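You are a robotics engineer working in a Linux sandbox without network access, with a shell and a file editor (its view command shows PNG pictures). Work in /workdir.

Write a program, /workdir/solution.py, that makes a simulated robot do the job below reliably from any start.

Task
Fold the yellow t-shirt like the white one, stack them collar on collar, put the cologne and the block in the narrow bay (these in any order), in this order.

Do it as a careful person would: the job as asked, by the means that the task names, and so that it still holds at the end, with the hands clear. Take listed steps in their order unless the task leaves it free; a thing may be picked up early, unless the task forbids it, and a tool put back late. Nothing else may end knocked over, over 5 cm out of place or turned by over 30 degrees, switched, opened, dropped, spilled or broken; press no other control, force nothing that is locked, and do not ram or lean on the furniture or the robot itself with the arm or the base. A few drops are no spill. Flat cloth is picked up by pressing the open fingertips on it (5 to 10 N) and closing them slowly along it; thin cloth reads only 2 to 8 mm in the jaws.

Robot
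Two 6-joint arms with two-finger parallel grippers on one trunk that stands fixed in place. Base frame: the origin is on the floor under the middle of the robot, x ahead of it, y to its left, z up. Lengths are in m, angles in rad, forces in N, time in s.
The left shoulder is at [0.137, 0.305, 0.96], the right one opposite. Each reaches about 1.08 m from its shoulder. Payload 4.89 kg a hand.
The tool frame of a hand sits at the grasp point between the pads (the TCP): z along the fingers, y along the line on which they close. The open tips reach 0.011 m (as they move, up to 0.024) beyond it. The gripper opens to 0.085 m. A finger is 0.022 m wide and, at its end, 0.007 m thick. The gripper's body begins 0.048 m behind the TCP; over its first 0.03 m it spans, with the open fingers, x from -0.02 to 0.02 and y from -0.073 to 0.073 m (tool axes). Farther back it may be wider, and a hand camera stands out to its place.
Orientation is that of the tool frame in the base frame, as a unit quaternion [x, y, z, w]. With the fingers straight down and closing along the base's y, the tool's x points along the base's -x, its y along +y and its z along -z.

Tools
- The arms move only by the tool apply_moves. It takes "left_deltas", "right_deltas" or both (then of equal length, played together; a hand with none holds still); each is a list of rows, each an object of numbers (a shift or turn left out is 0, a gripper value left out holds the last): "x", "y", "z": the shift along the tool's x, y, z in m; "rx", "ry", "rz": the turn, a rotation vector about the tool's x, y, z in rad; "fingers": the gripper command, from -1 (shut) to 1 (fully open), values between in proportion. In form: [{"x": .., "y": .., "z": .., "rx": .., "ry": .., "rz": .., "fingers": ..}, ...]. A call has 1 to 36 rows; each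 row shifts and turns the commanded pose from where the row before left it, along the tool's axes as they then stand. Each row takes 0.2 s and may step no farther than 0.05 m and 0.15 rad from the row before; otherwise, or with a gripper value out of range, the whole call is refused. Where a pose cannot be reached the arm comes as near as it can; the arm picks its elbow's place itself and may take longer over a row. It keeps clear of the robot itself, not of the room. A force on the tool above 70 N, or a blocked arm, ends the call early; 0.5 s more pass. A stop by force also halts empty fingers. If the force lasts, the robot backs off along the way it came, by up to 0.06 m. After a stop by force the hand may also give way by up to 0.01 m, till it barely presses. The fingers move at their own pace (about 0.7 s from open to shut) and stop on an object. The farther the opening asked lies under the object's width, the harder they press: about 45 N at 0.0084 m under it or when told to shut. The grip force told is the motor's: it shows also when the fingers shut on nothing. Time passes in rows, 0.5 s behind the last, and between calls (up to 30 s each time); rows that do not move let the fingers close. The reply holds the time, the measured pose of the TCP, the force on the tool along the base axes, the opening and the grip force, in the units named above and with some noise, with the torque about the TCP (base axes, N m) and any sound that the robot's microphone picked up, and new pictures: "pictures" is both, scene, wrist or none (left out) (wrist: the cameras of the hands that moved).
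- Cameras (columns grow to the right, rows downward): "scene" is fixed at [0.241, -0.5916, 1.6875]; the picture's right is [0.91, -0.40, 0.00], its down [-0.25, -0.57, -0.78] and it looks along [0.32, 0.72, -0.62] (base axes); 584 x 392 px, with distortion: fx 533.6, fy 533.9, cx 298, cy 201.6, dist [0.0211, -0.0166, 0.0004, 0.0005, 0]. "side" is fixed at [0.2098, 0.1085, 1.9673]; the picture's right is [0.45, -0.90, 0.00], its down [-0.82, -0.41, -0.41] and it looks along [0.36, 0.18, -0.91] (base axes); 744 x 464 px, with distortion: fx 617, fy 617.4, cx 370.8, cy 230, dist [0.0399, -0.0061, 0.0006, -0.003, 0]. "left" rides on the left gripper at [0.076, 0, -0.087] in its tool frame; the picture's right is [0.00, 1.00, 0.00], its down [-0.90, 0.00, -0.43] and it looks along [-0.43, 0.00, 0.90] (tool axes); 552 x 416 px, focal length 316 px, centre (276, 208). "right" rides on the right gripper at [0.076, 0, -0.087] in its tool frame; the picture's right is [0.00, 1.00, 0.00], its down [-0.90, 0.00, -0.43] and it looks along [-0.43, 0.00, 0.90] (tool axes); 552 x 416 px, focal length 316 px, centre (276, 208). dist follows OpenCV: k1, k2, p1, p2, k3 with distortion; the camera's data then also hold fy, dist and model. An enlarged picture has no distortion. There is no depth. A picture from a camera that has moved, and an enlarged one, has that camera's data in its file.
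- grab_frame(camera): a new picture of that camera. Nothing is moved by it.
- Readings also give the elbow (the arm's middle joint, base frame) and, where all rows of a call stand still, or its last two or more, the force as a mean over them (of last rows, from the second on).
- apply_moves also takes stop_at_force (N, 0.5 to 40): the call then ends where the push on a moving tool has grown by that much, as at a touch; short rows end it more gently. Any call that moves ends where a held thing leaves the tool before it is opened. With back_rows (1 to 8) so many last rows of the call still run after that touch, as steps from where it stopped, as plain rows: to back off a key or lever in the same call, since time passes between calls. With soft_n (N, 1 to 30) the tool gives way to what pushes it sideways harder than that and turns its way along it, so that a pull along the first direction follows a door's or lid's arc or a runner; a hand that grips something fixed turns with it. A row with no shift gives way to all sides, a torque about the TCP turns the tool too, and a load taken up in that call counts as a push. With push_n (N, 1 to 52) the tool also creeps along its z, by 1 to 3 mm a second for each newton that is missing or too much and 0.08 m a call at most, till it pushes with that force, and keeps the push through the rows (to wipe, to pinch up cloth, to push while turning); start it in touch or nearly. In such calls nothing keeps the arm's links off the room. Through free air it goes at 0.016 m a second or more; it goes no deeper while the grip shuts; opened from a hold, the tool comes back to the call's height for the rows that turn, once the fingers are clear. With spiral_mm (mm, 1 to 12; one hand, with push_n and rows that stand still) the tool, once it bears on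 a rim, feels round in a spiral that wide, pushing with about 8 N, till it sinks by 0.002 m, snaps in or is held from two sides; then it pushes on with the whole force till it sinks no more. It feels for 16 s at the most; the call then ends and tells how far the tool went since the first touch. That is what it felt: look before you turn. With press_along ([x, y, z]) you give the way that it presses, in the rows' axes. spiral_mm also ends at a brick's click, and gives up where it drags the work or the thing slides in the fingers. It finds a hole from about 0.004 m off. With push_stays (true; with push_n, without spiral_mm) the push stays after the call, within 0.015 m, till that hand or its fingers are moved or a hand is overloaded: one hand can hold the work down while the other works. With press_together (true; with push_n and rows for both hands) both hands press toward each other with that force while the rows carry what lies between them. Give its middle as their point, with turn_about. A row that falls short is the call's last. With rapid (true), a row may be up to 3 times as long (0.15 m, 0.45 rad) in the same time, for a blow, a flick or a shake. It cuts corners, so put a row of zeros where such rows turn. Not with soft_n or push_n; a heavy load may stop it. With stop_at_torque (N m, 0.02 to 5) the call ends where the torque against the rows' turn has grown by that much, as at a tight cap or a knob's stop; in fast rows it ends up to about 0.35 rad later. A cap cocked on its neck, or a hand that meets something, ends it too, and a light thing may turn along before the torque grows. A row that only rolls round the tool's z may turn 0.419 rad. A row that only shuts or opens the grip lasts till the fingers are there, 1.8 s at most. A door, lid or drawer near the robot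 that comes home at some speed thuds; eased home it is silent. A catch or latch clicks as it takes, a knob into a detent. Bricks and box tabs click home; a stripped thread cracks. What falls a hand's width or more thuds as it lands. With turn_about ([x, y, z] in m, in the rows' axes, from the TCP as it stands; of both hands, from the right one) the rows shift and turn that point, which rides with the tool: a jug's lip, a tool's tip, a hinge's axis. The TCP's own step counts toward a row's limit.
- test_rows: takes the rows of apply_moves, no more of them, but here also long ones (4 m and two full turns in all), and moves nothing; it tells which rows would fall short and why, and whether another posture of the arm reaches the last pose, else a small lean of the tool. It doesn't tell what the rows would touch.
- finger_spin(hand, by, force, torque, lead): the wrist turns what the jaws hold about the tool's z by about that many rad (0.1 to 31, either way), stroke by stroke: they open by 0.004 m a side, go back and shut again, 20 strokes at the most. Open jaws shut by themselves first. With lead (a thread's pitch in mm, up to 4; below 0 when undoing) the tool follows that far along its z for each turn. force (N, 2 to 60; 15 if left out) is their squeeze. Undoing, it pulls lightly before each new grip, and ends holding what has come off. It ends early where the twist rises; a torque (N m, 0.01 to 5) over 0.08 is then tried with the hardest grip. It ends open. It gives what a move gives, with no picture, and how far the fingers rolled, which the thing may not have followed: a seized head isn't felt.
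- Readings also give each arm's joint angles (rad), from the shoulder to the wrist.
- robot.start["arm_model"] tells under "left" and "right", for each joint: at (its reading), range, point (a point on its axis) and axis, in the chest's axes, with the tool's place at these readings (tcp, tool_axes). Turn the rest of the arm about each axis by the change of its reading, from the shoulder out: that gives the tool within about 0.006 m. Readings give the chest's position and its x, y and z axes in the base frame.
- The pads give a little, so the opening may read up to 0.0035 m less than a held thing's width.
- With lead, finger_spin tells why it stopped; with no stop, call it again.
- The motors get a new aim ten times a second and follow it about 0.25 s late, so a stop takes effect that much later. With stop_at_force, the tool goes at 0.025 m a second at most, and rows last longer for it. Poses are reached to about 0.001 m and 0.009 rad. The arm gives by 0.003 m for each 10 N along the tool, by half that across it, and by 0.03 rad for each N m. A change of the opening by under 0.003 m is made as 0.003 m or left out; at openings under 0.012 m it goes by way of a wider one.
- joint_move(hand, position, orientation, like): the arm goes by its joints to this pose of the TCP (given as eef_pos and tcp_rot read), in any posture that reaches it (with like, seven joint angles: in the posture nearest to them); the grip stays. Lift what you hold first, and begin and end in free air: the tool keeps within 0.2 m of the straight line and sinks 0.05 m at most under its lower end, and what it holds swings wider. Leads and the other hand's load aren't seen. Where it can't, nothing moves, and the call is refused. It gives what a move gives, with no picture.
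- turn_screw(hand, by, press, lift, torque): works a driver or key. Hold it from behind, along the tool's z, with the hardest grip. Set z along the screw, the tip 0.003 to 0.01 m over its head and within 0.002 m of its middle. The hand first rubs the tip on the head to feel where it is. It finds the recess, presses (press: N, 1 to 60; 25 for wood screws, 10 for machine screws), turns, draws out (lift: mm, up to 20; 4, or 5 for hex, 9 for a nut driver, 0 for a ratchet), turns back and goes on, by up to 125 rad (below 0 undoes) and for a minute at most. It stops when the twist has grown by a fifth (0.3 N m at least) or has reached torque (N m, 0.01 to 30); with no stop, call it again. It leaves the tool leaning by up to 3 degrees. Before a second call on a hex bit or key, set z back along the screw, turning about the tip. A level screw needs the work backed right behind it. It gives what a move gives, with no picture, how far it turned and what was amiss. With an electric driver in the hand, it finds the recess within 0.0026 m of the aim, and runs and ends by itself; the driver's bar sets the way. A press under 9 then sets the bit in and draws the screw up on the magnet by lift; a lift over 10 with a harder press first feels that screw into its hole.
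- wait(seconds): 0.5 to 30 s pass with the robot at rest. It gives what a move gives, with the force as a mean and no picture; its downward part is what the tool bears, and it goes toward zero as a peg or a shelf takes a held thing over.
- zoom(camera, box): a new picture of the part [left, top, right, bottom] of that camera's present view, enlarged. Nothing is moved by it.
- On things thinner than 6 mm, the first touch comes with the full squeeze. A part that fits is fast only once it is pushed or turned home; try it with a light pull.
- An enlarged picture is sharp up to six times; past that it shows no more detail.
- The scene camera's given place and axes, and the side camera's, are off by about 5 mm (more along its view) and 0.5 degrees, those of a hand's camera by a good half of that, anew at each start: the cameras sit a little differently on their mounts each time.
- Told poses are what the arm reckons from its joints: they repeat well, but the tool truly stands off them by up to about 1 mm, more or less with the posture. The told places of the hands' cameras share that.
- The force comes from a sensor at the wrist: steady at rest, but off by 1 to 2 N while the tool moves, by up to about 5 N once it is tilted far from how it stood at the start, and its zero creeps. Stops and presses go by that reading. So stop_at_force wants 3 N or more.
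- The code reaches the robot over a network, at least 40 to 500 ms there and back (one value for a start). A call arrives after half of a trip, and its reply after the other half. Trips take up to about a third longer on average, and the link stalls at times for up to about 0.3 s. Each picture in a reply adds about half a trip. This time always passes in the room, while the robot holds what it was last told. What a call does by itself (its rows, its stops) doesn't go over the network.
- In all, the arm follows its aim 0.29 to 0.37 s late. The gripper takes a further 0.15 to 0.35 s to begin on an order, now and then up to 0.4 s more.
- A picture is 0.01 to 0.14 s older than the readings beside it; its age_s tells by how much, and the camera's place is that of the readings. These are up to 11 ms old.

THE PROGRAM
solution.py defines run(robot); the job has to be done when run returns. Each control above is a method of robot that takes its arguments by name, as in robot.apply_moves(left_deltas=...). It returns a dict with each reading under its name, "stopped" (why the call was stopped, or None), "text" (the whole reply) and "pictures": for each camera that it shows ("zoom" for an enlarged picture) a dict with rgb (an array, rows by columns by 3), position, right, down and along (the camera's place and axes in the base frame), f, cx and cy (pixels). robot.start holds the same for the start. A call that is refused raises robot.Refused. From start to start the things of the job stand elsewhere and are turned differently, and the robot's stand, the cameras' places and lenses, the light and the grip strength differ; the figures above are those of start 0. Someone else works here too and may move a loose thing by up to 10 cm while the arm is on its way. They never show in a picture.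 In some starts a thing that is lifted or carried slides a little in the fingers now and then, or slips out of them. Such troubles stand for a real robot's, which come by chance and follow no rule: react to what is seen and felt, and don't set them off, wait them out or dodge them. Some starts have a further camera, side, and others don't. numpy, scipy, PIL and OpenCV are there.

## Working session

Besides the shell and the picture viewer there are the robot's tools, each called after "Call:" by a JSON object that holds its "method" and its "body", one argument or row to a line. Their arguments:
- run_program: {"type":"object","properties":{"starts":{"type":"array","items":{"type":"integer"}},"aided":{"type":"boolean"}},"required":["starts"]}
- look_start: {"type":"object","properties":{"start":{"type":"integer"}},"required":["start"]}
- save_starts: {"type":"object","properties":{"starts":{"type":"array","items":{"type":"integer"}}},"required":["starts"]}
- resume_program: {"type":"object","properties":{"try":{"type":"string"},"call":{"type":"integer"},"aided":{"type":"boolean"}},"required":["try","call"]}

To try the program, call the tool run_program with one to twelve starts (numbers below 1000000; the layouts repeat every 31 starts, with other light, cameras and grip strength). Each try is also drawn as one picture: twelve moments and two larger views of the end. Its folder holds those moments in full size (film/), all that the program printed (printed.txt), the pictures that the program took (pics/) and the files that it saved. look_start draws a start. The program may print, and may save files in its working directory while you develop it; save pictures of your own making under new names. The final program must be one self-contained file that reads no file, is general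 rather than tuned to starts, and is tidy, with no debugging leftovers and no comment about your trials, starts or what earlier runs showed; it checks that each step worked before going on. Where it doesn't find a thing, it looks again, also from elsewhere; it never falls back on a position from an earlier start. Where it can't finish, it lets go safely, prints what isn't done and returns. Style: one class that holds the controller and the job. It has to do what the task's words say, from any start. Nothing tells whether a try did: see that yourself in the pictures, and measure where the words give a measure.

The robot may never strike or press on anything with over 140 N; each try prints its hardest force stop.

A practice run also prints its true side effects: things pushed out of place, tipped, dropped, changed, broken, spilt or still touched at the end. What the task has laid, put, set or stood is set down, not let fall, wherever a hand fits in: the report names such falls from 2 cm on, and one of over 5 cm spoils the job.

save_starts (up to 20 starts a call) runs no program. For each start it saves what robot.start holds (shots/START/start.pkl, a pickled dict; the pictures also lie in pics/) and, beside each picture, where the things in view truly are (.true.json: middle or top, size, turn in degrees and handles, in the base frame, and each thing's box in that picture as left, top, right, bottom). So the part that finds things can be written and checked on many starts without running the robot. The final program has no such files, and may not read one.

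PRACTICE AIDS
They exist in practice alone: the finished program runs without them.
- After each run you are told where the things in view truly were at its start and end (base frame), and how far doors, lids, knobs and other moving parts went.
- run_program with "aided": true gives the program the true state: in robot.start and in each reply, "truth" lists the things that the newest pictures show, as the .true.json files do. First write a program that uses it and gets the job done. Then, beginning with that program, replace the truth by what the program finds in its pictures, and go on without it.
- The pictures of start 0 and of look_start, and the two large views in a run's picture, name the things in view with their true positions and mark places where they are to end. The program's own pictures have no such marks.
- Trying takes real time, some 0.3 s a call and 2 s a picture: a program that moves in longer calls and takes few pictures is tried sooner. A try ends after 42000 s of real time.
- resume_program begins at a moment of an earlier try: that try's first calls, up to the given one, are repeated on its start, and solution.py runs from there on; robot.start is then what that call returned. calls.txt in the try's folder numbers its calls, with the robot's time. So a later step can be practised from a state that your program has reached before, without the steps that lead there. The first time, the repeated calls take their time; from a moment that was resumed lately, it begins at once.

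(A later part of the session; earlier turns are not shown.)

```bash
cd /workdir; cat src/ca_tray.py src/e_open.py src/g_job.py src/z_run.py
```

```text
    # ---------------------------------------------------------------- sliding the tray

    def with_tray(self, box, centre, turn):
        """Where a box that rides on the tray lies once the tray has this centre and is turned by this much."""
        along, offset = heading(angle_of(self.tray['along']) + turn), self.within(self.tray, box['centre'])
        return dict(box, centre=centre + offset[..., :1] * along + offset[..., 1:] * left_of(along),
                    along=heading(angle_of(box['along']) + turn))

    @staticmethod
    def corners_of(box):
        along = box['along'][..., None, :]
        signs = np.array([[1, 1], [1, -1], [-1, -1], [-1, 1]]) * box['size'] / 2
        return box['centre'][..., None, :] + signs[:, :1] * along + signs[:, 1:] * left_of(along)

    def stands_safely(self, tray):
        """Whether the tray keeps off the wall and juts out only a little over the table's other edges."""
        corners = self.corners_of(tray)
        return ((self.table_margin(corners).min(-1) > -0.06) & (self.table_margin(tray['centre']) > 0.09)
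                & (self.on_table(corners)[..., 1].max(-1) < self.table['size'][1] - 0.02))

    def tray_places(self, clear=True):
        """Centres and turns with which the tray can stand on the table, beginning with its present place."""
        centres = self.grid(self.tray['centre'], 1.3, 0.02).reshape(-1, 2)
        turns = np.radians(np.arange(-165, 180, 15))
        centres, turns = np.repeat(centres, len(turns), 0), np.tile(turns, len(centres))
        tray = self.with_tray(self.tray, centres, turns)
        good = self.stands_safely(tray)
        centres, turns, along = centres[good], turns[good], tray['along'][good]
        offsets = self.obstacles()[::2] - centres[:, None]
        room = np.maximum(abs((offsets * along[:, None]).sum(-1)) - tray['size'][0] / 2,
                          abs((offsets * left_of(along)[:, None]).sum(-1)) - tray['size'][1] / 2).min(1)
        least = 0.012 if clear else -np.inf
        return np.vstack([self.tray['centre'], centres[room > least]]), np.append(0.0, turns[room > least])

    def obstacles(self):
        """Points round the things that lie on the table."""
        rings = [thing['place'] + (self.bulk(name, thing)[0] + 0.007) * heading(np.arange(12) * np.pi / 6)
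                 for name, thing in self.things.items()]
        shirt = [] if self.outside(self.tray, self.shirt_at) < 0 else [self.shirt_outline]
        return np.concatenate(rings + shirt + [[(9.0, 9.0)]])

    def tray_way(self, centre, turn):
        """The tray at places along its way to a new one."""
        parts = np.linspace(0, 1, 3 + int(length(centre - self.tray['centre']) / 0.04 + abs(turn) / 0.08))
        return self.with_tray(self.tray, self.tray['centre'] + parts[:, None] * (centre - self.tray['centre']), parts * turn)

    def swept_by_tray(self, centre, turn):
        corners = self.corners_of(self.tray_way(centre, turn))
        return np.linspace(corners, np.roll(corners, 1, -2), 8).reshape(-1, 2)

    def tray_grip(self, centre, turn):
        """(hand, poses) for sliding the tray by a wall of its bay; None if no hand can or something is in the way."""
        way, obstacles = self.tray_way(centre, turn), self.obstacles()
        least = min(self.outside(self.tray, obstacles).min(), 0.015) - 0.003
        if self.table_margin(way['centre']).min() < 0.06 or any(
                self.outside(dict(way, centre=c, along=a), obstacles).min() < least for c, a in zip(way['centre'], way['along'])):
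            return None
        if self.on_table(self.corners_of(way))[1:-1, :, 1].max() > self.table['size'][1] - 0.005:
            return None
        end, side = way['size'] / 2 - 0.002
        walls = [(-end, across, np.pi / 2) for across in (0.0, 0.06, -0.06)] + [(0.04 - end, across, 0.0) for across in (side, -side)]
        turned = np.linspace(0, turn, len(way['centre']))
        for tilt in (0.0, 0.3, -0.3, 0.5, -0.5):
            options = []
            for (along, across, angle), hand, flip in itertools.product(walls, HANDS, (0.0, np.pi)):
                wall = at_height(way['centre'] + along * way['along'] + across * left_of(way['along']), self.z + 0.016)
                yaws = self.pose(hand, wall[0], angle_of(way['along'][0]) + angle + flip)[3] + turned
                poses = np.column_stack([wall, yaws, tilt * heading(yaws), 0 * yaws])
                ends = poses[[0, -1]] + [0, 0, 0.04, 0, 0, 0, 0.036]
                if (self.feasible(hand, np.vstack([poses, ends + 0.04 * np.eye(7)[2]])).all()
                        and self.passes_idle(hand, poses).all() and self.clearance(ends, 'tray').min() > 0.003):
                    cost = abs(self.distance(hand, wall) - 0.6).max() + 0.05 * abs(yaws - self.neutral(hand, wall)).max() + abs(across)
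                    options.append((cost, len(options), hand, poses))
            if options:
                return min(options)[2:]
        return None

    def slide_tray(self, goal, turn=None, covered=False):
        """Take the tray by a wall and slide it to where the goal box lies; true if it is seen there afterwards."""
        for attempt in range(4):
            self.find_tray(self.tray['centre'], covered=covered)
            turn = turn or 0.0
            turn += wrap(angle_of(goal['along']) - angle_of(self.tray['along']) - turn)
            if length(self.tray['centre'] - goal['centre']) < 0.015 and abs(turn) < 0.1:
                return True
            grip = self.tray_grip(goal['centre'], turn)
            if grip is None or attempt == 3:
                break
            self.note('sliding the tray')
            hand, poses = grip
            start = self.shifted(poses[0], opening=0.036)
            if self.travel({hand: self.shifted(start, [0, 0, 0.04])}) and not self.move({hand: [start]}, stop_at_force=9):
                self.move({hand: [poses[0]]}, rest=3)
                self.move({hand: poses[1:]}, speed=0.1)
                self.ride_with_tray(goal['centre'], turn, covered)
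                turn = 0.0
            self.let_go(hand, 0.036)
        return False

    def ride_with_tray(self, centre, turn, covered):
        """Reckon the places of the tray and of all that lies in it after a move."""
        if covered:
            self.shirt_outline = self.with_tray(dict(self.tray, centre=self.shirt_outline), centre, turn)['centre']
            self.shirt_at = self.shirt_outline.mean(0)
        self.tray, self.pile, self.bay = (self.with_tray(box, centre, turn) for box in (self.tray, self.pile, self.bay))

    def return_tray(self, goal, covered):
        """Slide the tray back to an earlier place, first moving aside what stands in its way; true if it is there."""
        if length(self.tray['centre'] - goal['centre']) < 0.01 and self.tray['along'] @ goal['along'] > 0.998:
            return True
        if self.slide_tray(goal, covered=covered):
            return True
        turn = wrap(angle_of(goal['along']) - angle_of(self.tray['along']))
        self.park_things([(self.swept_by_tray(goal['centre'], turn), 0.08)])
        return self.slide_tray(goal, covered=covered)

    def make_room(self):
        """Slide the tray to its end of the table if it stands where both hands need to work."""
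        def slack():
            with self.without_things():
                return min(self.plan_lay(hold, side)['slack'] for hold, side in ((SHOULDER_HOLD, 1), (SHOULDER_HOLD, -1), (HALF_HOLD, None)))

        before, tray = slack(), self.tray
        if before >= 0:
            return
        along, deep = self.on_table(tray['centre'])
        inset = tray['size'][1] / 2 - 0.025
        along = inset if along < self.table['size'][0] / 2 else self.table['size'][0] - inset
        centre = self.table['corner'] + np.array([along, max(deep, tray['size'][0] / 2)]) @ self.table['axes']
        goal = self.with_tray(tray, centre, wrap(2 * (angle_of(self.table['axes'][1]) - angle_of(tray['along']))) / 2)
        self.tray = goal
        after, self.tray = slack(), tray
        if after > before + 0.01 and self.slide_tray(goal):
            self.tray_aside = self.tray

    # ---------------------------------------------------------------- opening the shirt out

    def pinch_pair(self, places, directions, strictness, turns=(0.0, 0.0)):
        """(cost, poses) for pinching at the left and at the right hand's place; no poses if that cannot be done."""
        poses, costs = {}, {}
        for hand, place, across, turn in 2 * list(zip(HANDS, places, directions, turns)):
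            others = {other: pose for other, pose in poses.items() if other != hand and np.isfinite(costs[other])}
            costs[hand], poses[hand] = self.pinch_pose(hand, place, across, strictness=strictness, turn=turn, beside=others)
        cost = sum(min(costs[hand], 3 + 10 * max(self.distance(hand, place) - 1.0, 0)) for hand, place in zip(HANDS, places))
        uncrossed = unit(places[0] - places[1]) @ self.baseline
        good = np.isfinite(sum(costs.values())) and self.arm_gap(poses) > -0.005 and uncrossed > -0.3
        return cost - 1.5 * uncrossed + 100 * (uncrossed <= -0.3) + 2 * (not good), poses if good else None

    def share_out(self, places, directions, strictness=0.3):
        """Which hand takes which of two places: (place for each hand, pose for each hand or None if out of reach)."""
        (_, poses), order = min(((self.pinch_pair(places[::order], directions[::order], strictness), order) for order in (1, -1)),
                                key=lambda plan: plan[0][0])
        return dict(zip(HANDS, places[::order])), poses

    def hang_by(self, view, places, directions, hold, lead, thickness=0.008, strictness=0.3):
        """Hang the shirt by two places and lay it down with the part that now lies toward 'lead' in front.

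        True if that was done; false if the places first had to be pulled within reach.
        """
        mine, poses = self.share_out(places, directions, strictness)
        if poses is None:
            self.bring_within_reach(view, mine)
            return False
        self.spread(poses, hold, 1 if left_of(lead) @ (mine['left'] - mine['right']) > 0 else -1, thickness)
        return True

    def shake_out(self, view):
        """Hang the shirt by two far-apart corners, stitched ones if they show, and lay it down."""
        corners = self.corners(view)
        if len(corners) < 2:
            self.drag(view['outline'][0] + 0.022 * view['inward'][0], view['outline'][0] - 0.1 * view['inward'][0], 0.03)
            return False
        missed = 0.012 * np.sin(2.4 * self.moves * np.arange(1, len(corners) + 1)) * ('corners' in self.holds[-1:])
        pair = [corners[i] for i in max(itertools.combinations(range(len(corners)), 2), key=lambda pair: length(
            corners[pair[0]]['point'] - corners[pair[1]]['point']) + sum(3 * (min(corners[i]['stitch'], 0.085) + missed[i]) for i in pair))]
        places = [corner['point'] + 0.022 * corner['inward'] for corner in pair]
        flip = not (view['face_up'] and view['mask'].sum() * MAP_STEP ** 2 > 0.06)
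        self.note('hanging the shirt by two corners')
        return self.hang_by(view, places, [corner['edge'] for corner in pair], CORNER_HOLD,
                            (np.mean(places, 0) - self.shirt_at) * (-1 if flip else 1), 0.016)

    def edge_grip(self, view, point, inset=0.013):
        """A place just inside the outline next to a point, and the outline's direction there."""
        i = length(view['outline'] - point).argmin()
        return view['outline'][i] + inset * view['inward'][i], left_of(view['inward'][i])

    def shoulder_grip(self, view, fit, side):
        """A place on a shoulder, as far out as the cloth lies smooth, and the edge's direction there."""
        creases, options = view['grid'][view['shade'] > 0.22], []
        for across in np.linspace(0.15, 0.09, 5):
            point = fit['origin'] + [np.interp(across, PATTERN[6:3:-1, 1], PATTERN[6:3:-1, 0]), side * across] @ fit['axes']
            place, edge = self.edge_grip(view, point)
            rough = min((length(creases - place) < 0.025).sum(), 150)
            options.append((rough / 3000 + 0.4 * (0.15 - across) + 0.5 * length(place - point), place, edge))
        return min(options, key=lambda option: option[0])[1:]

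    def hang_by_shoulders(self, view, fit):
        """Hang the shirt by its shoulders and lay it down on its back."""
        places, edges = zip(*(self.shoulder_grip(view, fit, side) for side in (1, -1)))
        span = length(places[0] - places[1])
        along = np.interp(span / 2, PATTERN[6:3:-1, 1], PATTERN[6:3:-1, 0])
        hold = dict(SHOULDER_HOLD, span=span - 0.005, hang=along - 0.005, half=(PATTERN[1:7] - [along - 0.012, 0])[::-1])
        self.note('hanging the shirt by its shoulders')
        return self.hang_by(view, places, edges, hold, fit['axes'][0] * (1 if view['face_up'] else -1))

    def hang_by_hem(self, view, fit):
        """Hang the shirt by its hem, which lets the shoulders fall open, and lay it down on its back."""
        places, edges = zip(*(self.edge_grip(view, fit['origin'] + across * fit['axes'][1]) for across in (0.127, -0.127)))
        self.note('hanging the shirt by its hem')
        return self.hang_by(view, places, edges, HEM_HOLD, fit['axes'][0] * (-1 if view['face_up'] else 1))

    def worst(self, **faults):
        name = max(faults, key=faults.get)
        self.note('the shirt is %s; its worst fault (%s) is %.1f times the allowance' % (self.shape, name, faults[name]))
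        return faults[name]

    def flat_flaw(self, view, fit):
        """The worst fault of the spread shirt, as a multiple of what may be left when it is folded."""
        if view['print'] is None or fit['score'] < 0.33:
            return np.inf
        return self.worst(top=self.shortfall(view, fit, 'collar', 'shoulder') / 0.028, sides=self.shortfall(view, fit, 'side') / 0.012,
                          hem=self.shortfall(view, fit, 'hem') / 0.024, chest=self.creased(view, fit, (0.19, 0.355), 0.09) / 3.0,
                          waist=self.creased(view, fit, (0.03, 0.2), 0.13, 0.22) / 7.5)

    def open_further(self, view, fit):
        """Hang the shirt by shoulders and hem in turn where these lie in place, else by two corners."""
        usable = dict(shoulders=self.shortfall(view, fit, 'collar', 'shoulder') < 0.07,
                      hem=min(fit['in_place']['hem', side] for side in (1, -1)) >= 0.6)
        choices = ('hem', 'shoulders') if view['face_up'] and self.holds[-1:] == ['shoulders'] else ('shoulders', 'hem')
        hold = next((hold for hold in choices if fit['score'] > 0.25 and usable[hold] and self.holds[-2:] != [hold] * 2), 'corners')
        try:
            done = (self.shake_out(view) if hold == 'corners' else
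                    self.hang_by_hem(view, fit) if hold == 'hem' else self.hang_by_shoulders(view, fit))
        except Slipped:
            self.holds.append(hold)
            raise
        self.holds += [hold] * done

    # ---------------------------------------------------------------- the job

    def in_tray(self, view):
        """Whether part of the shirt lies in the tray."""
        return (self.outside(self.tray, view['grid'][view['mask']]) < -0.01).mean() > 0.12

    def handle_shirt(self, view):
        """Do whatever brings the shirt, as it lies now, one step nearer to the stack."""
        patience = 1 + 0.15 * max(len(self.holds) - 3, 0)
        if self.shape == 'halved':
            fit = self.fit_pattern(view, 'halved')
            if self.halved_flaw(view, fit) <= 1 + 0.5 * self.moves / MOST_MOVES:
                return self.stack(view, fit)
            self.holds = []
            return self.shake_out(view)
        fit = self.fit_pattern(view)
        if self.flat_flaw(view, fit) <= patience:
            return self.fold_in_half(view, fit)
        return self.open_further(view, fit)

    def fold_and_stack(self):
        """Work on the shirt until it lies neatly on the white one; true if it does."""
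        self.see_shirt()
        self.make_room()
        self.clear_work_area()
        for self.moves in range(MOST_MOVES + 1):
            view = self.see_shirt()
            try:
                if self.in_tray(view) or self.shape == 'folded':
                    self.find_tray(self.tray['centre'], covered=True)
                    flaw = self.stack_flaw(view) if self.shape == 'folded' else np.inf
                    if flaw <= 1 or self.moves > MOST_MOVES - (4 if flaw > 1.3 else 12):
                        return flaw <= 1.25
                    self.take_off_tray(view)
                    self.holds = []
                elif self.moves == MOST_MOVES:
                    break
                elif self.notice_things(view['picture']):
                    self.clear_work_area()
                elif self.shape == 'flat' and self.tray_drawn:
                    self.tray_drawn = False
                    self.return_tray(self.tray_aside, False)
                else:
                    self.handle_shirt(view)
            except Slipped:
                self.note('the hold on the shirt was lost')
                self.put_down()
        return False

    def run(self):
        """Do the job step by step and tell what is left undone."""
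        steps = ['fold the yellow t-shirt and stack it on the white one', 'leave the tray in its place',
                 'put the cologne into the bay', 'put the block into the bay']
        done = []
        try:
            self.survey()
            done.append(self.fold_and_stack())
            done.append(self.return_tray(self.tray_home, self.outside(self.tray, self.shirt_at) < 0))
            for name in ('cologne', 'block'):
                done.append(self.put_in_bay(name))
        except (Failed, self.robot.Refused) as problem:
            self.note('stopping: %s' % problem)
            with contextlib.suppress(Failed, self.robot.Refused):
                self.put_down()
        with contextlib.suppress(self.robot.Refused):
            self.go_home(HANDS)
        left = [step for step, finished in itertools.zip_longest(steps, done) if not finished]
        self.note('not done: ' + '; '.join(left) if left else 'the job is done')


def run(robot):
    Job(robot).run()
```

```bash
cd /workdir; head -c 29000 src/d_cloth.py
```

```text
    # ---------------------------------------------------------------- seeing the shirt

    def see_shirt(self):
        """A map of the yellow shirt from above, pieced together from as many views as it takes."""
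        hand, z = self.nearer_hand(self.shirt_at), self.z + LEVELS[self.shape]
        picture = first = self.look(self.shirt_at, 0.52, hand)
        if self.blob(picture, 'yellow') is None:
            self.shirt_at = self.unproject(*self.search('yellow', [self.snap('scene')]), z)
            picture, hand = self.look(self.shirt_at, 0.52), self.nearer_hand(self.shirt_at)
        grid = self.grid(self.shirt_at, 0.9, MAP_STEP)
        rgb, valid = self.rectify(picture, grid, z)
        for _ in range(4):
            mask = self.shirt_mask(rgb, valid)
            if not mask.any():
                raise Failed('the yellow t-shirt is out of sight')
            more, seen = self.rectify(self.enlarged(hand, picture, at_height(grid[mask][::20], z)), grid, z)
            rgb[seen] = more[seen]
            cut = morph(mask, cv2.MORPH_DILATE, 4) & ~valid
            if cut.sum() < 40:
                break
            picture = self.look(grid[largest(cut)].mean(0), 0.52, hand)
            more, seen = self.rectify(picture, grid, z)
            rgb[seen & ~valid] = more[seen & ~valid]
            valid |= seen
        view = self.describe(grid, rgb, self.shirt_mask(rgb, valid))
        self.shirt_at, self.shirt_outline = grid[view['mask']].mean(0), view['outline'][::4]
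        return dict(view, picture=first)

    def describe(self, grid, rgb, mask):
        """The map with the shirt's outline (anticlockwise, a point every 2 mm), stitched edges, creases and print."""
        rim = max(cv2.findContours(mask.astype(np.uint8), cv2.RETR_EXTERNAL, cv2.CHAIN_APPROX_NONE)[0], key=len)
        rim = ndimage.gaussian_filter1d(self.place_of(grid, rim[:, 0]), 2, axis=0, mode='wrap')
        if (left_of(rim) * np.roll(rim, -1, 0)).sum() < 0:
            rim = rim[::-1]
        run = np.concatenate([[0], np.cumsum(length(np.diff(rim, axis=0)))])
        outline = np.stack([np.interp(np.arange(0, run[-1], 0.002), run, rim[:, k]) for k in (0, 1)], -1)
        inward = left_of(unit(np.roll(outline, -5, 0) - np.roll(outline, 5, 0)))
        light = np.log(np.maximum(rgb[..., :2].sum(-1), 0) + 8)
        depths = np.arange(0.002, 0.0215, 0.001)
        places = (outline[:, None, None] + depths[:, None, None] * inward[:, None, None]
                  + np.linspace(-0.006, 0.006, 7)[:, None] * left_of(inward)[:, None, None])
        profile = self.sample(grid, light, places).mean(-1)
        groove = np.minimum(profile[:, :-6], profile[:, 6:]) - profile[:, 3:-3]
        groove = ndimage.maximum_filter1d(groove, 3, axis=1)
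        stitch = ndimage.median_filter(groove, (11, 1), mode='wrap').max(1)
        red = cv2.GaussianBlur(np.log(np.maximum(rgb[..., 0], 0) + 8), (0, 0), 1.3)
        shade = cv2.morphologyEx(red, cv2.MORPH_BLACKHAT, disc(9)) * morph(mask, cv2.MORPH_ERODE, 5)
        beyond = (ndimage.distance_transform_edt(~mask) - ndimage.distance_transform_edt(mask)) * MAP_STEP
        printed = self.coloured(rgb, 'orange') & morph(mask, cv2.MORPH_ERODE, 4)
        sun = largest(morph(printed, cv2.MORPH_OPEN, 8))
        whole = sun.any() and ndimage.distance_transform_edt(sun).max() > 18
        return dict(grid=grid, rgb=rgb, mask=mask, outline=outline, inward=inward, stitch=stitch, shade=shade, beyond=beyond,
                    face_up=printed.sum() > 120, print=grid[sun].mean(0) if whole else None)

    def sample(self, grid, image, places):
        cells = self.cell_of(grid, places)
        return ndimage.map_coordinates(image, [cells[..., 1], cells[..., 0]], order=1, mode='nearest')

    def shirt_mask(self, rgb, valid):
        yellow = morph(self.coloured(rgb, 'yellow') & valid, cv2.MORPH_OPEN, 2)
        yellow |= self.coloured(rgb, 'orange') & valid & morph(yellow, cv2.MORPH_CLOSE, 25)
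        return ndimage.binary_fill_holes(largest(morph(yellow, cv2.MORPH_CLOSE, 1)))

    def enlarged(self, hand, picture, points):
        """An enlarged picture of the part of a hand's view that holds some points."""
        pixels, size = self.project(picture, points), np.array(picture['rgb'].shape[1::-1])
        box = np.concatenate([np.clip(pixels.min(0) - 12, 0, size - 40), np.clip(pixels.max(0) + 12, 40, size)])
        return self.prepare(self.robot.zoom(camera=hand, box=[int(v) for v in box])['pictures']['zoom'], hand)

    @staticmethod
    def corners(view):
        """The outline's convex corners, each with the way into the cloth and the stitching that leads up to it."""
        outline, count = view['outline'], len(view['outline'])
        back, ahead = (unit(np.roll(outline, shift, 0) - outline) for shift in (12, -12))
        turn = wrap(angle_of(ahead) - angle_of(-back))
        found = []
        for i in np.flatnonzero((turn == ndimage.maximum_filter1d(turn, 21, mode='wrap')) & (turn > 0.65)):
            sides = [np.median(view['stitch'][(i + sign * np.arange(4, 20)) % count]) for sign in (-1, 1)]
            found.append(dict(index=i, point=outline[i], inward=unit(back[i] + ahead[i]), turn=turn[i],
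                              stitch=max(sides), edge=(back[i], ahead[i])[int(sides[1] > sides[0])]))
        return found

    @staticmethod
    def pattern(shape):
        """Points round one of the shirt's shapes, with inward normals, edge names and sides."""
        rows, (half, names) = [], SHAPES[shape]
        for side in (1, -1):
            for name, a, b in zip(names, half * [1, side], half[1:] * [1, side]):
                count = int(round(length(b - a) / 0.008))
                rows += [(a + (b - a) * (i + 0.5) / count, -side * left_of(unit(b - a)), name, side) for i in range(count)]
        return [np.array(column) for column in zip(*rows)]

    def fit_pattern(self, view, shape='flat'):
        """Lay a shape over the part of the shirt that matches it best, and tell which edges lie in place."""
        points, normals, names, sides = self.pattern(shape)
        stitched = np.isin(names, ('hem', 'cuff', 'collar'))
        weights = np.where(stitched, 1.6, 1.0)
        outline, inward, marked = view['outline'], view['inward'], view['stitch'] > STITCH
        low = outline.min(0) - 0.6
        guesses = []
        for angle in np.radians(np.arange(0, 360, 5)):
            axes = np.array([heading(angle), left_of(heading(angle))])
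            i, k = np.nonzero((normals @ axes @ inward[::4].T > 0.975) & (stitched[:, None] == marked[::4]))
            cells = ((outline[::4][k] - (points[i] - [0.25, 0]) @ axes - low) / 0.012).astype(int)
            votes = np.zeros((180, 180))
            np.add.at(votes, tuple(cells.T), weights[i])
            votes = ndimage.uniform_filter(votes, 2)
            if view['print'] is not None:
                cell = np.round((view['print'] - (PRINT - [0.25, 0]) @ axes - low) / 0.012).astype(int)
                votes[cell[0] - 2:cell[0] + 3, cell[1] - 2:cell[1] + 3] *= 1.5
            peak = np.unravel_index(votes.argmax(), votes.shape)
            guesses.append((votes[peak], angle, low + np.array(peak) * 0.012 - 0.25 * axes[0]))
        tree = spatial.cKDTree(np.hstack([outline, 0.02 * inward]))
        inner = view['grid'][::10, ::10][view['mask'][::10, ::10]]
        hull = np.concatenate([points[sides == 1], points[sides == -1][::-1]]).astype(np.float32)
        fits = []
        for _, angle, origin in sorted(guesses, key=lambda guess: -guess[0])[:14]:
            for reach in (0.025, 0.02, 0.016, 0.014, 0.014, 0.014):
                axes = np.array([heading(angle), left_of(heading(angle))])
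                placed, facing = origin + points @ axes, normals @ axes
                miss, nearest = tree.query(np.hstack([placed, 0.02 * facing]))
                agree = np.where(marked[nearest] == stitched, 1.0, 0.35)
                pull = weights * agree * np.maximum(1 - (miss / reach) ** 2, 0)
                slopes = np.column_stack([facing, (left_of(placed - placed.mean(0)) * facing).sum(1)])
                gaps = ((outline[nearest] - placed) * facing).sum(1)
                if view['print'] is not None:
                    sun = origin + PRINT @ axes
                    slopes = np.vstack([slopes, np.column_stack([np.eye(2), left_of(sun - placed.mean(0))])])
                    gaps = np.append(gaps, view['print'] - sun)
                    pull = np.append(pull, [12 * max(1 - (length(gaps[-2:]) / 0.04) ** 2, 0)] * 2)
                weighted = slopes.T * pull * np.where(np.arange(len(pull)) < len(points), 1, 5)
                step = np.linalg.solve(weighted @ slopes + np.diag([0.3, 0.3, 0.005]), weighted @ gaps)
                origin, angle = origin + step[:2] + step[2] * left_of(origin - placed.mean(0)), angle + step[2]
            stray = sum(cv2.pointPolygonTest(hull, tuple(map(float, p)), True) < -0.015 for p in (inner - origin) @ axes.T)
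            in_place = {(name, side): np.mean(((miss < 0.018) & (marked[nearest] | ~stitched))[(names == name) & (sides == side)])
                        for name, side in set(zip(names, sides))}
            fits.append(dict(score=(pull.sum() - 0.12 * stray) / weights.sum(), shape=shape, origin=origin, axes=axes, in_place=in_place))
        return max(fits, key=lambda fit: fit['score'])

    @staticmethod
    def in_shirt(fit, points):
        """Coordinates from the hem to the collar and across."""
        return (points - fit['origin']) @ fit['axes'].T

    def shortfall(self, view, fit, *edges):
        """How far the cloth stops short of some edges of a fitted shape."""
        points, _, names, _ = self.pattern(fit['shape'])
        return np.percentile(self.sample(view['grid'], view['beyond'], fit['origin'] + points[np.isin(names, edges)] @ fit['axes']), 92)

    def creased(self, view, fit, along, across, depth=0.15):
        """Area in square centimetres of the shadows of creases within a part of the shirt."""
        places = self.in_shirt(fit, view['grid'][view['shade'] > depth])
        return ((places[:, 0] > along[0]) & (places[:, 0] < along[1]) & (abs(places[:, 1]) < across)).sum() * MAP_STEP ** 2 * 1e4

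    # ---------------------------------------------------------------- handling cloth

    def pinch_pose(self, hand, place, across=None, opening=0.036, strictness=1.0, turn=0.0, beside=None, level=0.0):
        """(cost, pose) for pinching cloth, if possible with the jaws closing along 'across'."""
        yaws = (0.0 if across is None else angle_of(across)) + np.radians(np.arange(0, 360, 7.5))
        poses = self.upright_poses(hand, place, self.z + level + 0.002, yaws, np.arange(-0.6, 0.76, 0.05), opening).reshape(-1, 7)
        room, rolled = self.clearance(poses), poses[:, 3] - self.neutral(hand, place)
        cost = 0.6 * length(poses[:, 4:6]) + 0.1 * abs(rolled)
        cost += 30 * np.maximum(0.015 - room, 0)
        if across is not None:
            cost += strictness * 2 * np.arcsin(np.minimum(abs(heading(poses[:, 3]) @ unit(across)), 1)) ** 2
        good = self.feasible(hand, poses, 0.005) & (room >= 0.003) & (abs(rolled + turn) < MOST_ROLL)
        if beside and good.any():
            cost[good] += 40 * np.maximum(0.01 - self.arm_gap({**beside, hand: poses[good]}), 0)
        cost[~good] = np.inf
        return cost.min(), poses[cost.argmin()]

    def contact(self, pose, opening):
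        """The pose with this opening, raised or lowered so that its lowest fingertip is at the pose's height."""
        facing = heading(pose[3])
        rise = 0.011 * abs(pose[4:6] @ facing) + (opening / 2 + 0.004) * abs(pose[4:6] @ left_of(facing))
        return self.shifted(pose, [0, 0, 0.9 * rise - 1.6 * opening ** 2], opening=opening)

    def pinch(self, poses, thickness=0.008):
        """Press the open fingertips on the cloth and close them along it; true if all hands hold cloth."""
        above = {hand: self.contact(self.shifted(pose, z=self.z + thickness + 0.002), pose[6]) for hand, pose in poses.items()}
        if not self.travel(above, max(0.1, thickness + 0.05)):
            return False
        for hand in poses:
            self.touch_down(hand, thickness + 0.01)
        down = {hand: self.now(hand) for hand in poses}
        for _ in range(3):
            parts = [part for part in (0.65, 0.3, 0.0) if not part or part * 0.036 < min(map(self.width, poses))]
            if not self.move({hand: [self.shifted(down[hand], [0, 0, 1.6 * (1 - part ** 2) * pose[6] ** 2 - 0.0015], opening=pose[6] * part)
                                     for part in parts] for hand, pose in poses.items()}, rest=2):
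                break
        return all(self.holds_cloth(hand) for hand in poses)

    def holds_cloth(self, hand):
        return 0.0008 < self.width(hand) < 0.018

    def release(self, hands, opening=0.04):
        """Open the jaws where they stand, which spreads the pinched pleat again, and lift the hands."""
        paths = {}
        for hand in hands:
            pose = self.now(hand)
            pose[2] -= self.contact(pose, 0.0)[2] - pose[2]
            paths[hand] = [self.contact(pose, opening * part) for part in (0.5, 1.0)]
            paths[hand] += [paths[hand][-1]] + [self.shifted(paths[hand][-1], [0, 0, rise]) for rise in (0.015, 0.09)]
        self.move(paths)

    def trailing(self, poses, way, most=0.5):
        """The poses with the fingers pointing back against a way of travel, as far as the arms allow."""
        for amount in np.linspace(most, 0, 6):
            result, beyond = {}, {}
            for hand, pose in poses.items():
                trials = np.repeat([pose], 6, 0)
                trials[:, 4:6] = -way * np.linspace(amount, 0, 6)[:, None]
                leans = np.nan_to_num(self.leaned(hand, trials + np.pad(0.02 * way, (0, 5))), nan=9)
                result[hand] = self.contact(self.within_reach(hand, trials[np.argmin(leans + np.linspace(0, amount, 6))]), 0.0)
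                beyond[hand] = self.shifted(result[hand], 0.03 * way)
            if len(poses) == 1 or self.arm_gap(beyond) > 0.01:
                break
        return result

    def slip_off(self, hands, way, wipe=0.03):
        """Let go of a fold and stroke on over it, so that the pinched pleat lies down in the direction of travel."""
        paths = {}
        for hand in hands:
            pose = self.shifted(self.now(hand), opening=0.026)
            pose[2] += max(self.contact(pose, 0.026)[2] - self.contact(pose, 0.0)[2], 0)
            paths[hand] = [pose] * 3 + [self.shifted(pose, [*(wipe * way), rise]) for rise in (0.0, 0.02, 0.08)]
        self.move(paths, speed=0.15)

    def put_down(self):
        """Lay down whatever the hands still hold of the shirt, and let go."""
        holders = [hand for hand in HANDS if self.opening[hand] < 0.001 and self.holds_cloth(hand)]
        high = [hand for hand in holders if self.now(hand)[2] > self.z + 0.08]
        if len(high) == 2:
            self.move({hand: [self.within_reach(hand, self.shifted(self.now(hand), z=self.z + 0.07))] for hand in high}, speed=0.15)
        if len(high) == 1:
            self.release([other_than(high[0])])
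            self.go_home([other_than(high[0])])
            self.trail_down(high[0])
        else:
            self.release(HANDS)

    def trail_down(self, hand):
        """Lift the shirt with one hand and lay it down drawn out, so that both hands reach its ends."""
        plan, start = self.plan_lay(CORNER_HOLD), self.shifted(self.now(hand), opening=0.0)
        last = plan[hand][1]
        line = np.linspace(plan[other_than(hand)][1], last, 8)
        first = line[(self.distance(hand, line) < 1.0).argmax()]
        way = [(start[:2], LONGEST + 0.06), (first, LONGEST + 0.06), (first, LONGEST - 0.08), (last, 0.08), (last, 0.03)]
        rolled = start[3] - self.neutral(hand, start)
        self.shirt_at, self.shape = (first + last) / 2, 'flat'
        self.move({hand: [self.within_reach(hand, self.pose(hand, at_height(place, self.z + height), self.neutral(hand, place) + rolled, opening=0.0))
                          for place, height in way]}, speed=0.2)
        self.release([hand])

    def take_off_tray(self, view):
        """Lift the shirt out of the tray by a place near its rim, well away from the tray's walls."""
        places = view['grid'][::8, ::8][view['beyond'][::8, ::8] < -0.018]
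        places = places[(self.outside(self.pile, places) < -0.02) | (self.outside(self.tray, places) > 0.035)]
        if not len(places):
            raise Failed('the shirt lies across the tray and cannot be taken')
        reach = np.min([self.distance(hand, places) for hand in HANDS], 0)
        place = places[((places - self.shirt_at) @ heading(2.4 * self.moves) - 3 * np.maximum(reach - 0.92, 0)).argmax()]
        hand, pose = self.best_pinch(place, None, level=TRAY_HEIGHT + 0.006)
        self.note('taking the shirt out of the tray again')
        if self.pinch({hand: pose}, STACK_HEIGHT + 0.015):
            self.trail_down(hand)
        else:
            self.release([hand])

    def best_pinch(self, place, across, also=(), **options):
        """(hand, pose) of the easier pinch at a place, among the hands that reach the further places as well."""
        plans = []
        for hand in HANDS:
            cost, pose = self.pinch_pose(hand, place, across, **options)
            cost += sum(10 * max(self.distance(hand, other) - 1.0, 0) for other in also) + self.distance(hand, place)
            plans.append((cost, hand, pose))
        cost, hand, pose = min(plans, key=lambda plan: plan[0])
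        if not np.isfinite(cost):
            raise Failed('a part of the shirt is out of reach')
        return hand, pose

    def drag(self, place, goal, thickness=0.016, height=0.025):
        """Pull the cloth at a place across the table to the goal."""
        hand, pose = self.best_pinch(place, left_of(goal - place), [goal], strictness=0.3)
        if self.pinch({hand: pose}, thickness):
            shut = self.shifted(self.now(hand), opening=0.0)
            end = self.within_reach(hand, self.pose(hand, at_height(goal, self.z + 0.004), pose[3], opening=0.0))
            self.move({hand: [self.shifted(shut, z=self.z + height), self.shifted(end, z=self.z + height),
                              self.contact(end, 0.0)]}, speed=0.18)
            self.shirt_at = self.shirt_at + goal - place
        self.release([hand])

    def bring_within_reach(self, view, places, reach=0.99):
        """Pull the whole shirt by its leading edge until each hand can reach its place of it."""
        shifts = self.grid((0.0, 0.0), 0.9, 0.015).reshape(-1, 2)
        moved = view['outline'][::8] + shifts[:, None]
        cost = length(shifts) + 4 * np.maximum(-0.02 - self.table_margin(moved).min(1), 0)
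        cost += 4 * np.maximum(0.02 - self.outside(self.tray, moved).min(1), 0)
        for thing in self.things.values():
            cost += 4 * np.maximum(0.06 - length(moved - thing['place']).min(1), 0)
        for hand, place in places.items():
            cost += 5 * np.maximum(self.distance(hand, place + shifts) - reach, 0)
        shift = shifts[cost.argmin()]
        offsets, way = view['outline'] - self.shirt_at, unit(shift)
        leading = np.where(self.table_margin(view['outline'] + shift) > 0, offsets @ way - abs(offsets @ left_of(way)), -1)
        place = view['outline'][leading.argmax()] + 0.022 * view['inward'][leading.argmax()]
        self.note('pulling the shirt within reach of both hands')
        self.drag(place, place + shift + 0.015 * way, 0.03)

    def pair_reach(self, one, other):
        """How far the arms must reach to take one of two places each without crossing."""
        return np.min([np.maximum(self.distance('left', a), self.distance('right', b))
                       + np.maximum(0.2 - unit(a - b) @ self.baseline, 0) * length(a - b) for a, b in ((one, other), (other, one))], 0)

    def likely_gap(self, places):
        """Room between the arms with the fingertips at these places and the hands leaning as they usually do."""
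        poses = {}
        for hand, sign in zip(HANDS, (1, -1)):
            height, bearing = places[hand][..., 2:] - self.z, self.bearing(hand, places[hand])[..., None]
            lean = np.clip(0.3 + 3 * (self.distance(hand, places[hand])[..., None] - 0.8), 0, 0.7 + 2 * height)
            inward = sign * unit(places['right'][..., :2] - places['left'][..., :2])
            poses[hand] = np.concatenate([places[hand], angle_of(inward)[..., None],
                                          lean * heading(bearing[..., 0]) + np.minimum(height, 0.15) * inward, 0 * bearing], -1)
        return self.arm_gap(poses)

    def plan_lay(self, hold, side=None, span=None):
        """Where two hands best lay down a hanging shirt; side tells to which side of their line it comes to lie."""
        span, travel = span or hold['span'], hold['hang']
        half = np.array(hold['half'])
        shape = np.concatenate([half, half[::-1] * [1, -1]])
        rim = [np.linspace(a, b, 4)[:-1] for a, b in zip(shape, np.roll(shape, -1, 0))]
        shape = np.concatenate(rim + [(shape + shape.mean(0)) / 2, [shape.mean(0)]])
        trunk = np.clip(shape, [-1, -0.15], [1, 0.15])
        ends = self.grid(self.table['corner'] + self.table['size'] / 2 @ self.table['axes'], 1.4, 0.015).reshape(-1, 2)
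        ends = ends[(self.table_margin(ends) > 0) & (self.outside(self.tray, ends) > 0.02)
                    & (np.maximum(*(self.distance(hand, ends) for hand in HANDS)) < 1.25)]
        plans, stands = [], self.stacking_stands() if hold is HALF_HOLD else None
        for angle in np.radians(np.arange(0, 360, 5)):
            axes = np.array([heading(angle), left_of(heading(angle))])
            for sign in (side,) if side else (1, -1):
                across = {'left': sign * axes[1], 'right': -sign * axes[1]}
                if across['left'] @ self.baseline < 0.1:
                    continue
                last = {hand: ends + across[hand] * span / 2 for hand in HANDS}
                first = {hand: last[hand] - travel * axes[0] for hand in HANDS}
                slack = np.min([np.minimum(1.05 - self.distance(hand, last[hand]), 1.085 - self.distance(hand, first[hand]))
                                for hand in HANDS], 0)
                keep = np.flatnonzero(slack > -0.12)
                if not len(keep):
                    continue
                cover = ends[keep, None] + shape @ axes
                limits = [slack[keep], self.table_margin(cover).min(1) + 0.03, self.outside(self.tray, cover).min(1),
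                          self.table_margin(ends[keep, None] + trunk @ axes).min(1) - 0.005,
                          1.04 - np.minimum(*(self.distance(hand, cover) for hand in HANDS)).max(1)]
                limits += [self.table['size'][1] - 0.07 - self.on_table(points[hand][keep])[:, 1]
                           for points in (first, last) for hand in HANDS]
                pairs = [[ends[keep] + place @ axes for place in pair] for pair in np.array(hold['next'])]
                if hold is HALF_HOLD:
                    limits += self.stacking_limits(pairs, cover, -axes[0], stands)
                else:
                    limits.append(hold['reach'] - np.min([self.pair_reach(*pair) for pair in pairs], 0))
                limits += [length(cover - thing['place']).min(1) - 0.045 for thing in self.things.values()]
                worst = np.min(limits, 0)
                best = np.argsort(-worst)[:12]
                stations = {hand: np.linspace(at_height(first[hand][keep[best]], self.z + travel),
                                              at_height(last[hand][keep[best]], self.z), 4) for hand in HANDS}
                worst = np.minimum(worst[best], self.likely_gap(stations).min(0) - 0.02)
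                i, k = best[worst.argmax()], keep[best[worst.argmax()]]
                plans.append(dict(slack=worst.max(), side=sign, along=axes[0], cover=cover[i],
                                  **{hand: (first[hand][k], last[hand][k]) for hand in HANDS}))
        if not plans:
            raise Failed('there is no room to spread the shirt')
        plan = max(plans, key=lambda plan: plan['slack'])
        for _ in range(10):
            back = {hand: plan[hand][0] - 0.01 * plan['along'] for hand in HANDS}
            if all(0.42 < self.distance(hand, back[hand]) < 1.08 and self.outside(self.tray, back[hand]) > 0.05
                   and self.on_table(back[hand])[1] < self.table['size'][1] - 0.07 for hand in HANDS):
                plan.update({hand: (back[hand], plan[hand][1]) for hand in HANDS})
        return plan

    def line_of(self, left, right):
        """Direction from the right hand's place to the left one's, counted on from that of the shoulders."""
        return angle_of(self.baseline) + wrap(angle_of(left[:2] - right[:2]) - angle_of(self.baseline))

    def take_hold(self, poses, thickness=0.008):
        """Pinch the cloth with both hands and raise it a little; the middle, direction and width of the hold."""
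        if not self.pinch(poses, thickness):
            raise Slipped
        left, right = (poses[hand][:2] for hand in HANDS)
        self.twist = {hand: poses[hand][3] - self.line_of(left, right) for hand in HANDS}
        return (left + right) / 2, self.line_of(left, right), length(left - right)

    def between(self, middle, line, width, height):
        """Both hands' poses for a hold of this width; they turn with the line between them."""
        poses = {}
        for hand, sign in zip(HANDS, (1, -1)):
            pose = self.pose(hand, at_height(middle + sign * width / 2 * heading(line), self.z + height), 0.0, opening=0.0)
            neutral = self.neutral(hand, pose)
            pose[3] = neutral + np.clip(self.twist[hand] + line - neutral, -MOST_ROLL, MOST_ROLL)
            pose[4:6] = -sign * min(height, 0.15) * heading(line)
            poses[hand] = self.within_reach(hand, pose)
        return poses

    def raised(self, rise):
        return {hand: self.shifted(self.now(hand), [0, 0, rise]) for hand in HANDS}

    def play(self, *stages, **options):
        """Carry the cloth through stages, each with a pose for both hands."""
        stop = self.move({hand: [stage[hand] for stage in stages] for hand in HANDS}, **options)
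        if stop and ('left the tool' in stop or 'stop_at_force' not in options) or not all(map(self.holds_cloth, HANDS)):
            raise Slipped

    def pull_taut(self, stages, middle, line, width, longest, height):
        """Go through stages to a hold, and widen that until the cloth is taut; the width at which it is just so."""
        taut, loose = (self.between(middle, line, span, height) for span in (longest, width))
        for hand in HANDS:
            loose[hand][3:6] = taut[hand][3:6]
        self.play(*stages, loose)
        self.play({hand: self.shifted(self.now(hand), taut[hand][:3] - loose[hand][:3]) for hand in HANDS}, stop_at_force=3.0)
        return length(self.now('left')[:2] - self.now('right')[:2]) - 0.012

    def spread(self, poses, hold, side=None, thickness=0.008):
        """Lift the shirt with both hands, pull it taut between them and lay it down flat."""
        plan = self.plan_lay(hold, side)
        start, line, span = self.take_hold(poses, thickness)
        self.shape = 'flat'
        over, top = np.mean([plan[hand] for hand in HANDS], (0, 1)), hold['hang'] + 0.02
        direction, span = self.line_of(plan['left'][0], plan['right'][0]), min(span - 0.015, hold['span'])
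        lifting = [self.raised(0.03), self.between(0.6 * start + 0.4 * over, 0.75 * line + 0.25 * direction, span, 0.55 * top)]
        span = self.pull_taut(lifting, over, direction, span, hold['longest'], top)
        self.note('the shirt hangs %.2f m wide' % span)
        if abs(span - hold['span']) > 0.025:
            plan = self.plan_lay(hold, plan['side'], span)
            direction = self.line_of(plan['left'][0], plan['right'][0])
        first, last = np.mean([plan[hand] for hand in HANDS], 0)
        way = length(last - first)
        stages = [self.between(last - left * plan['along'], direction, span, height)
                  for left, height in [(way, top), (0.78 * way, 0.8 * top), *hold['finish']]]
        self.shirt_at = plan['cover'][-1]
        if hold is HALF_HOLD:
            self.play(*stages, self.trailing(self.between(last, direction, span, 0.01), plan['along']))
            self.slip_off(HANDS, plan['along'])
            self.shape = 'halved'
        else:
            self.play(*stages, {hand: self.contact(pose, 0.0) for hand, pose in self.between(last, direction, span, 0.003).items()})
            self.release(HANDS)
```

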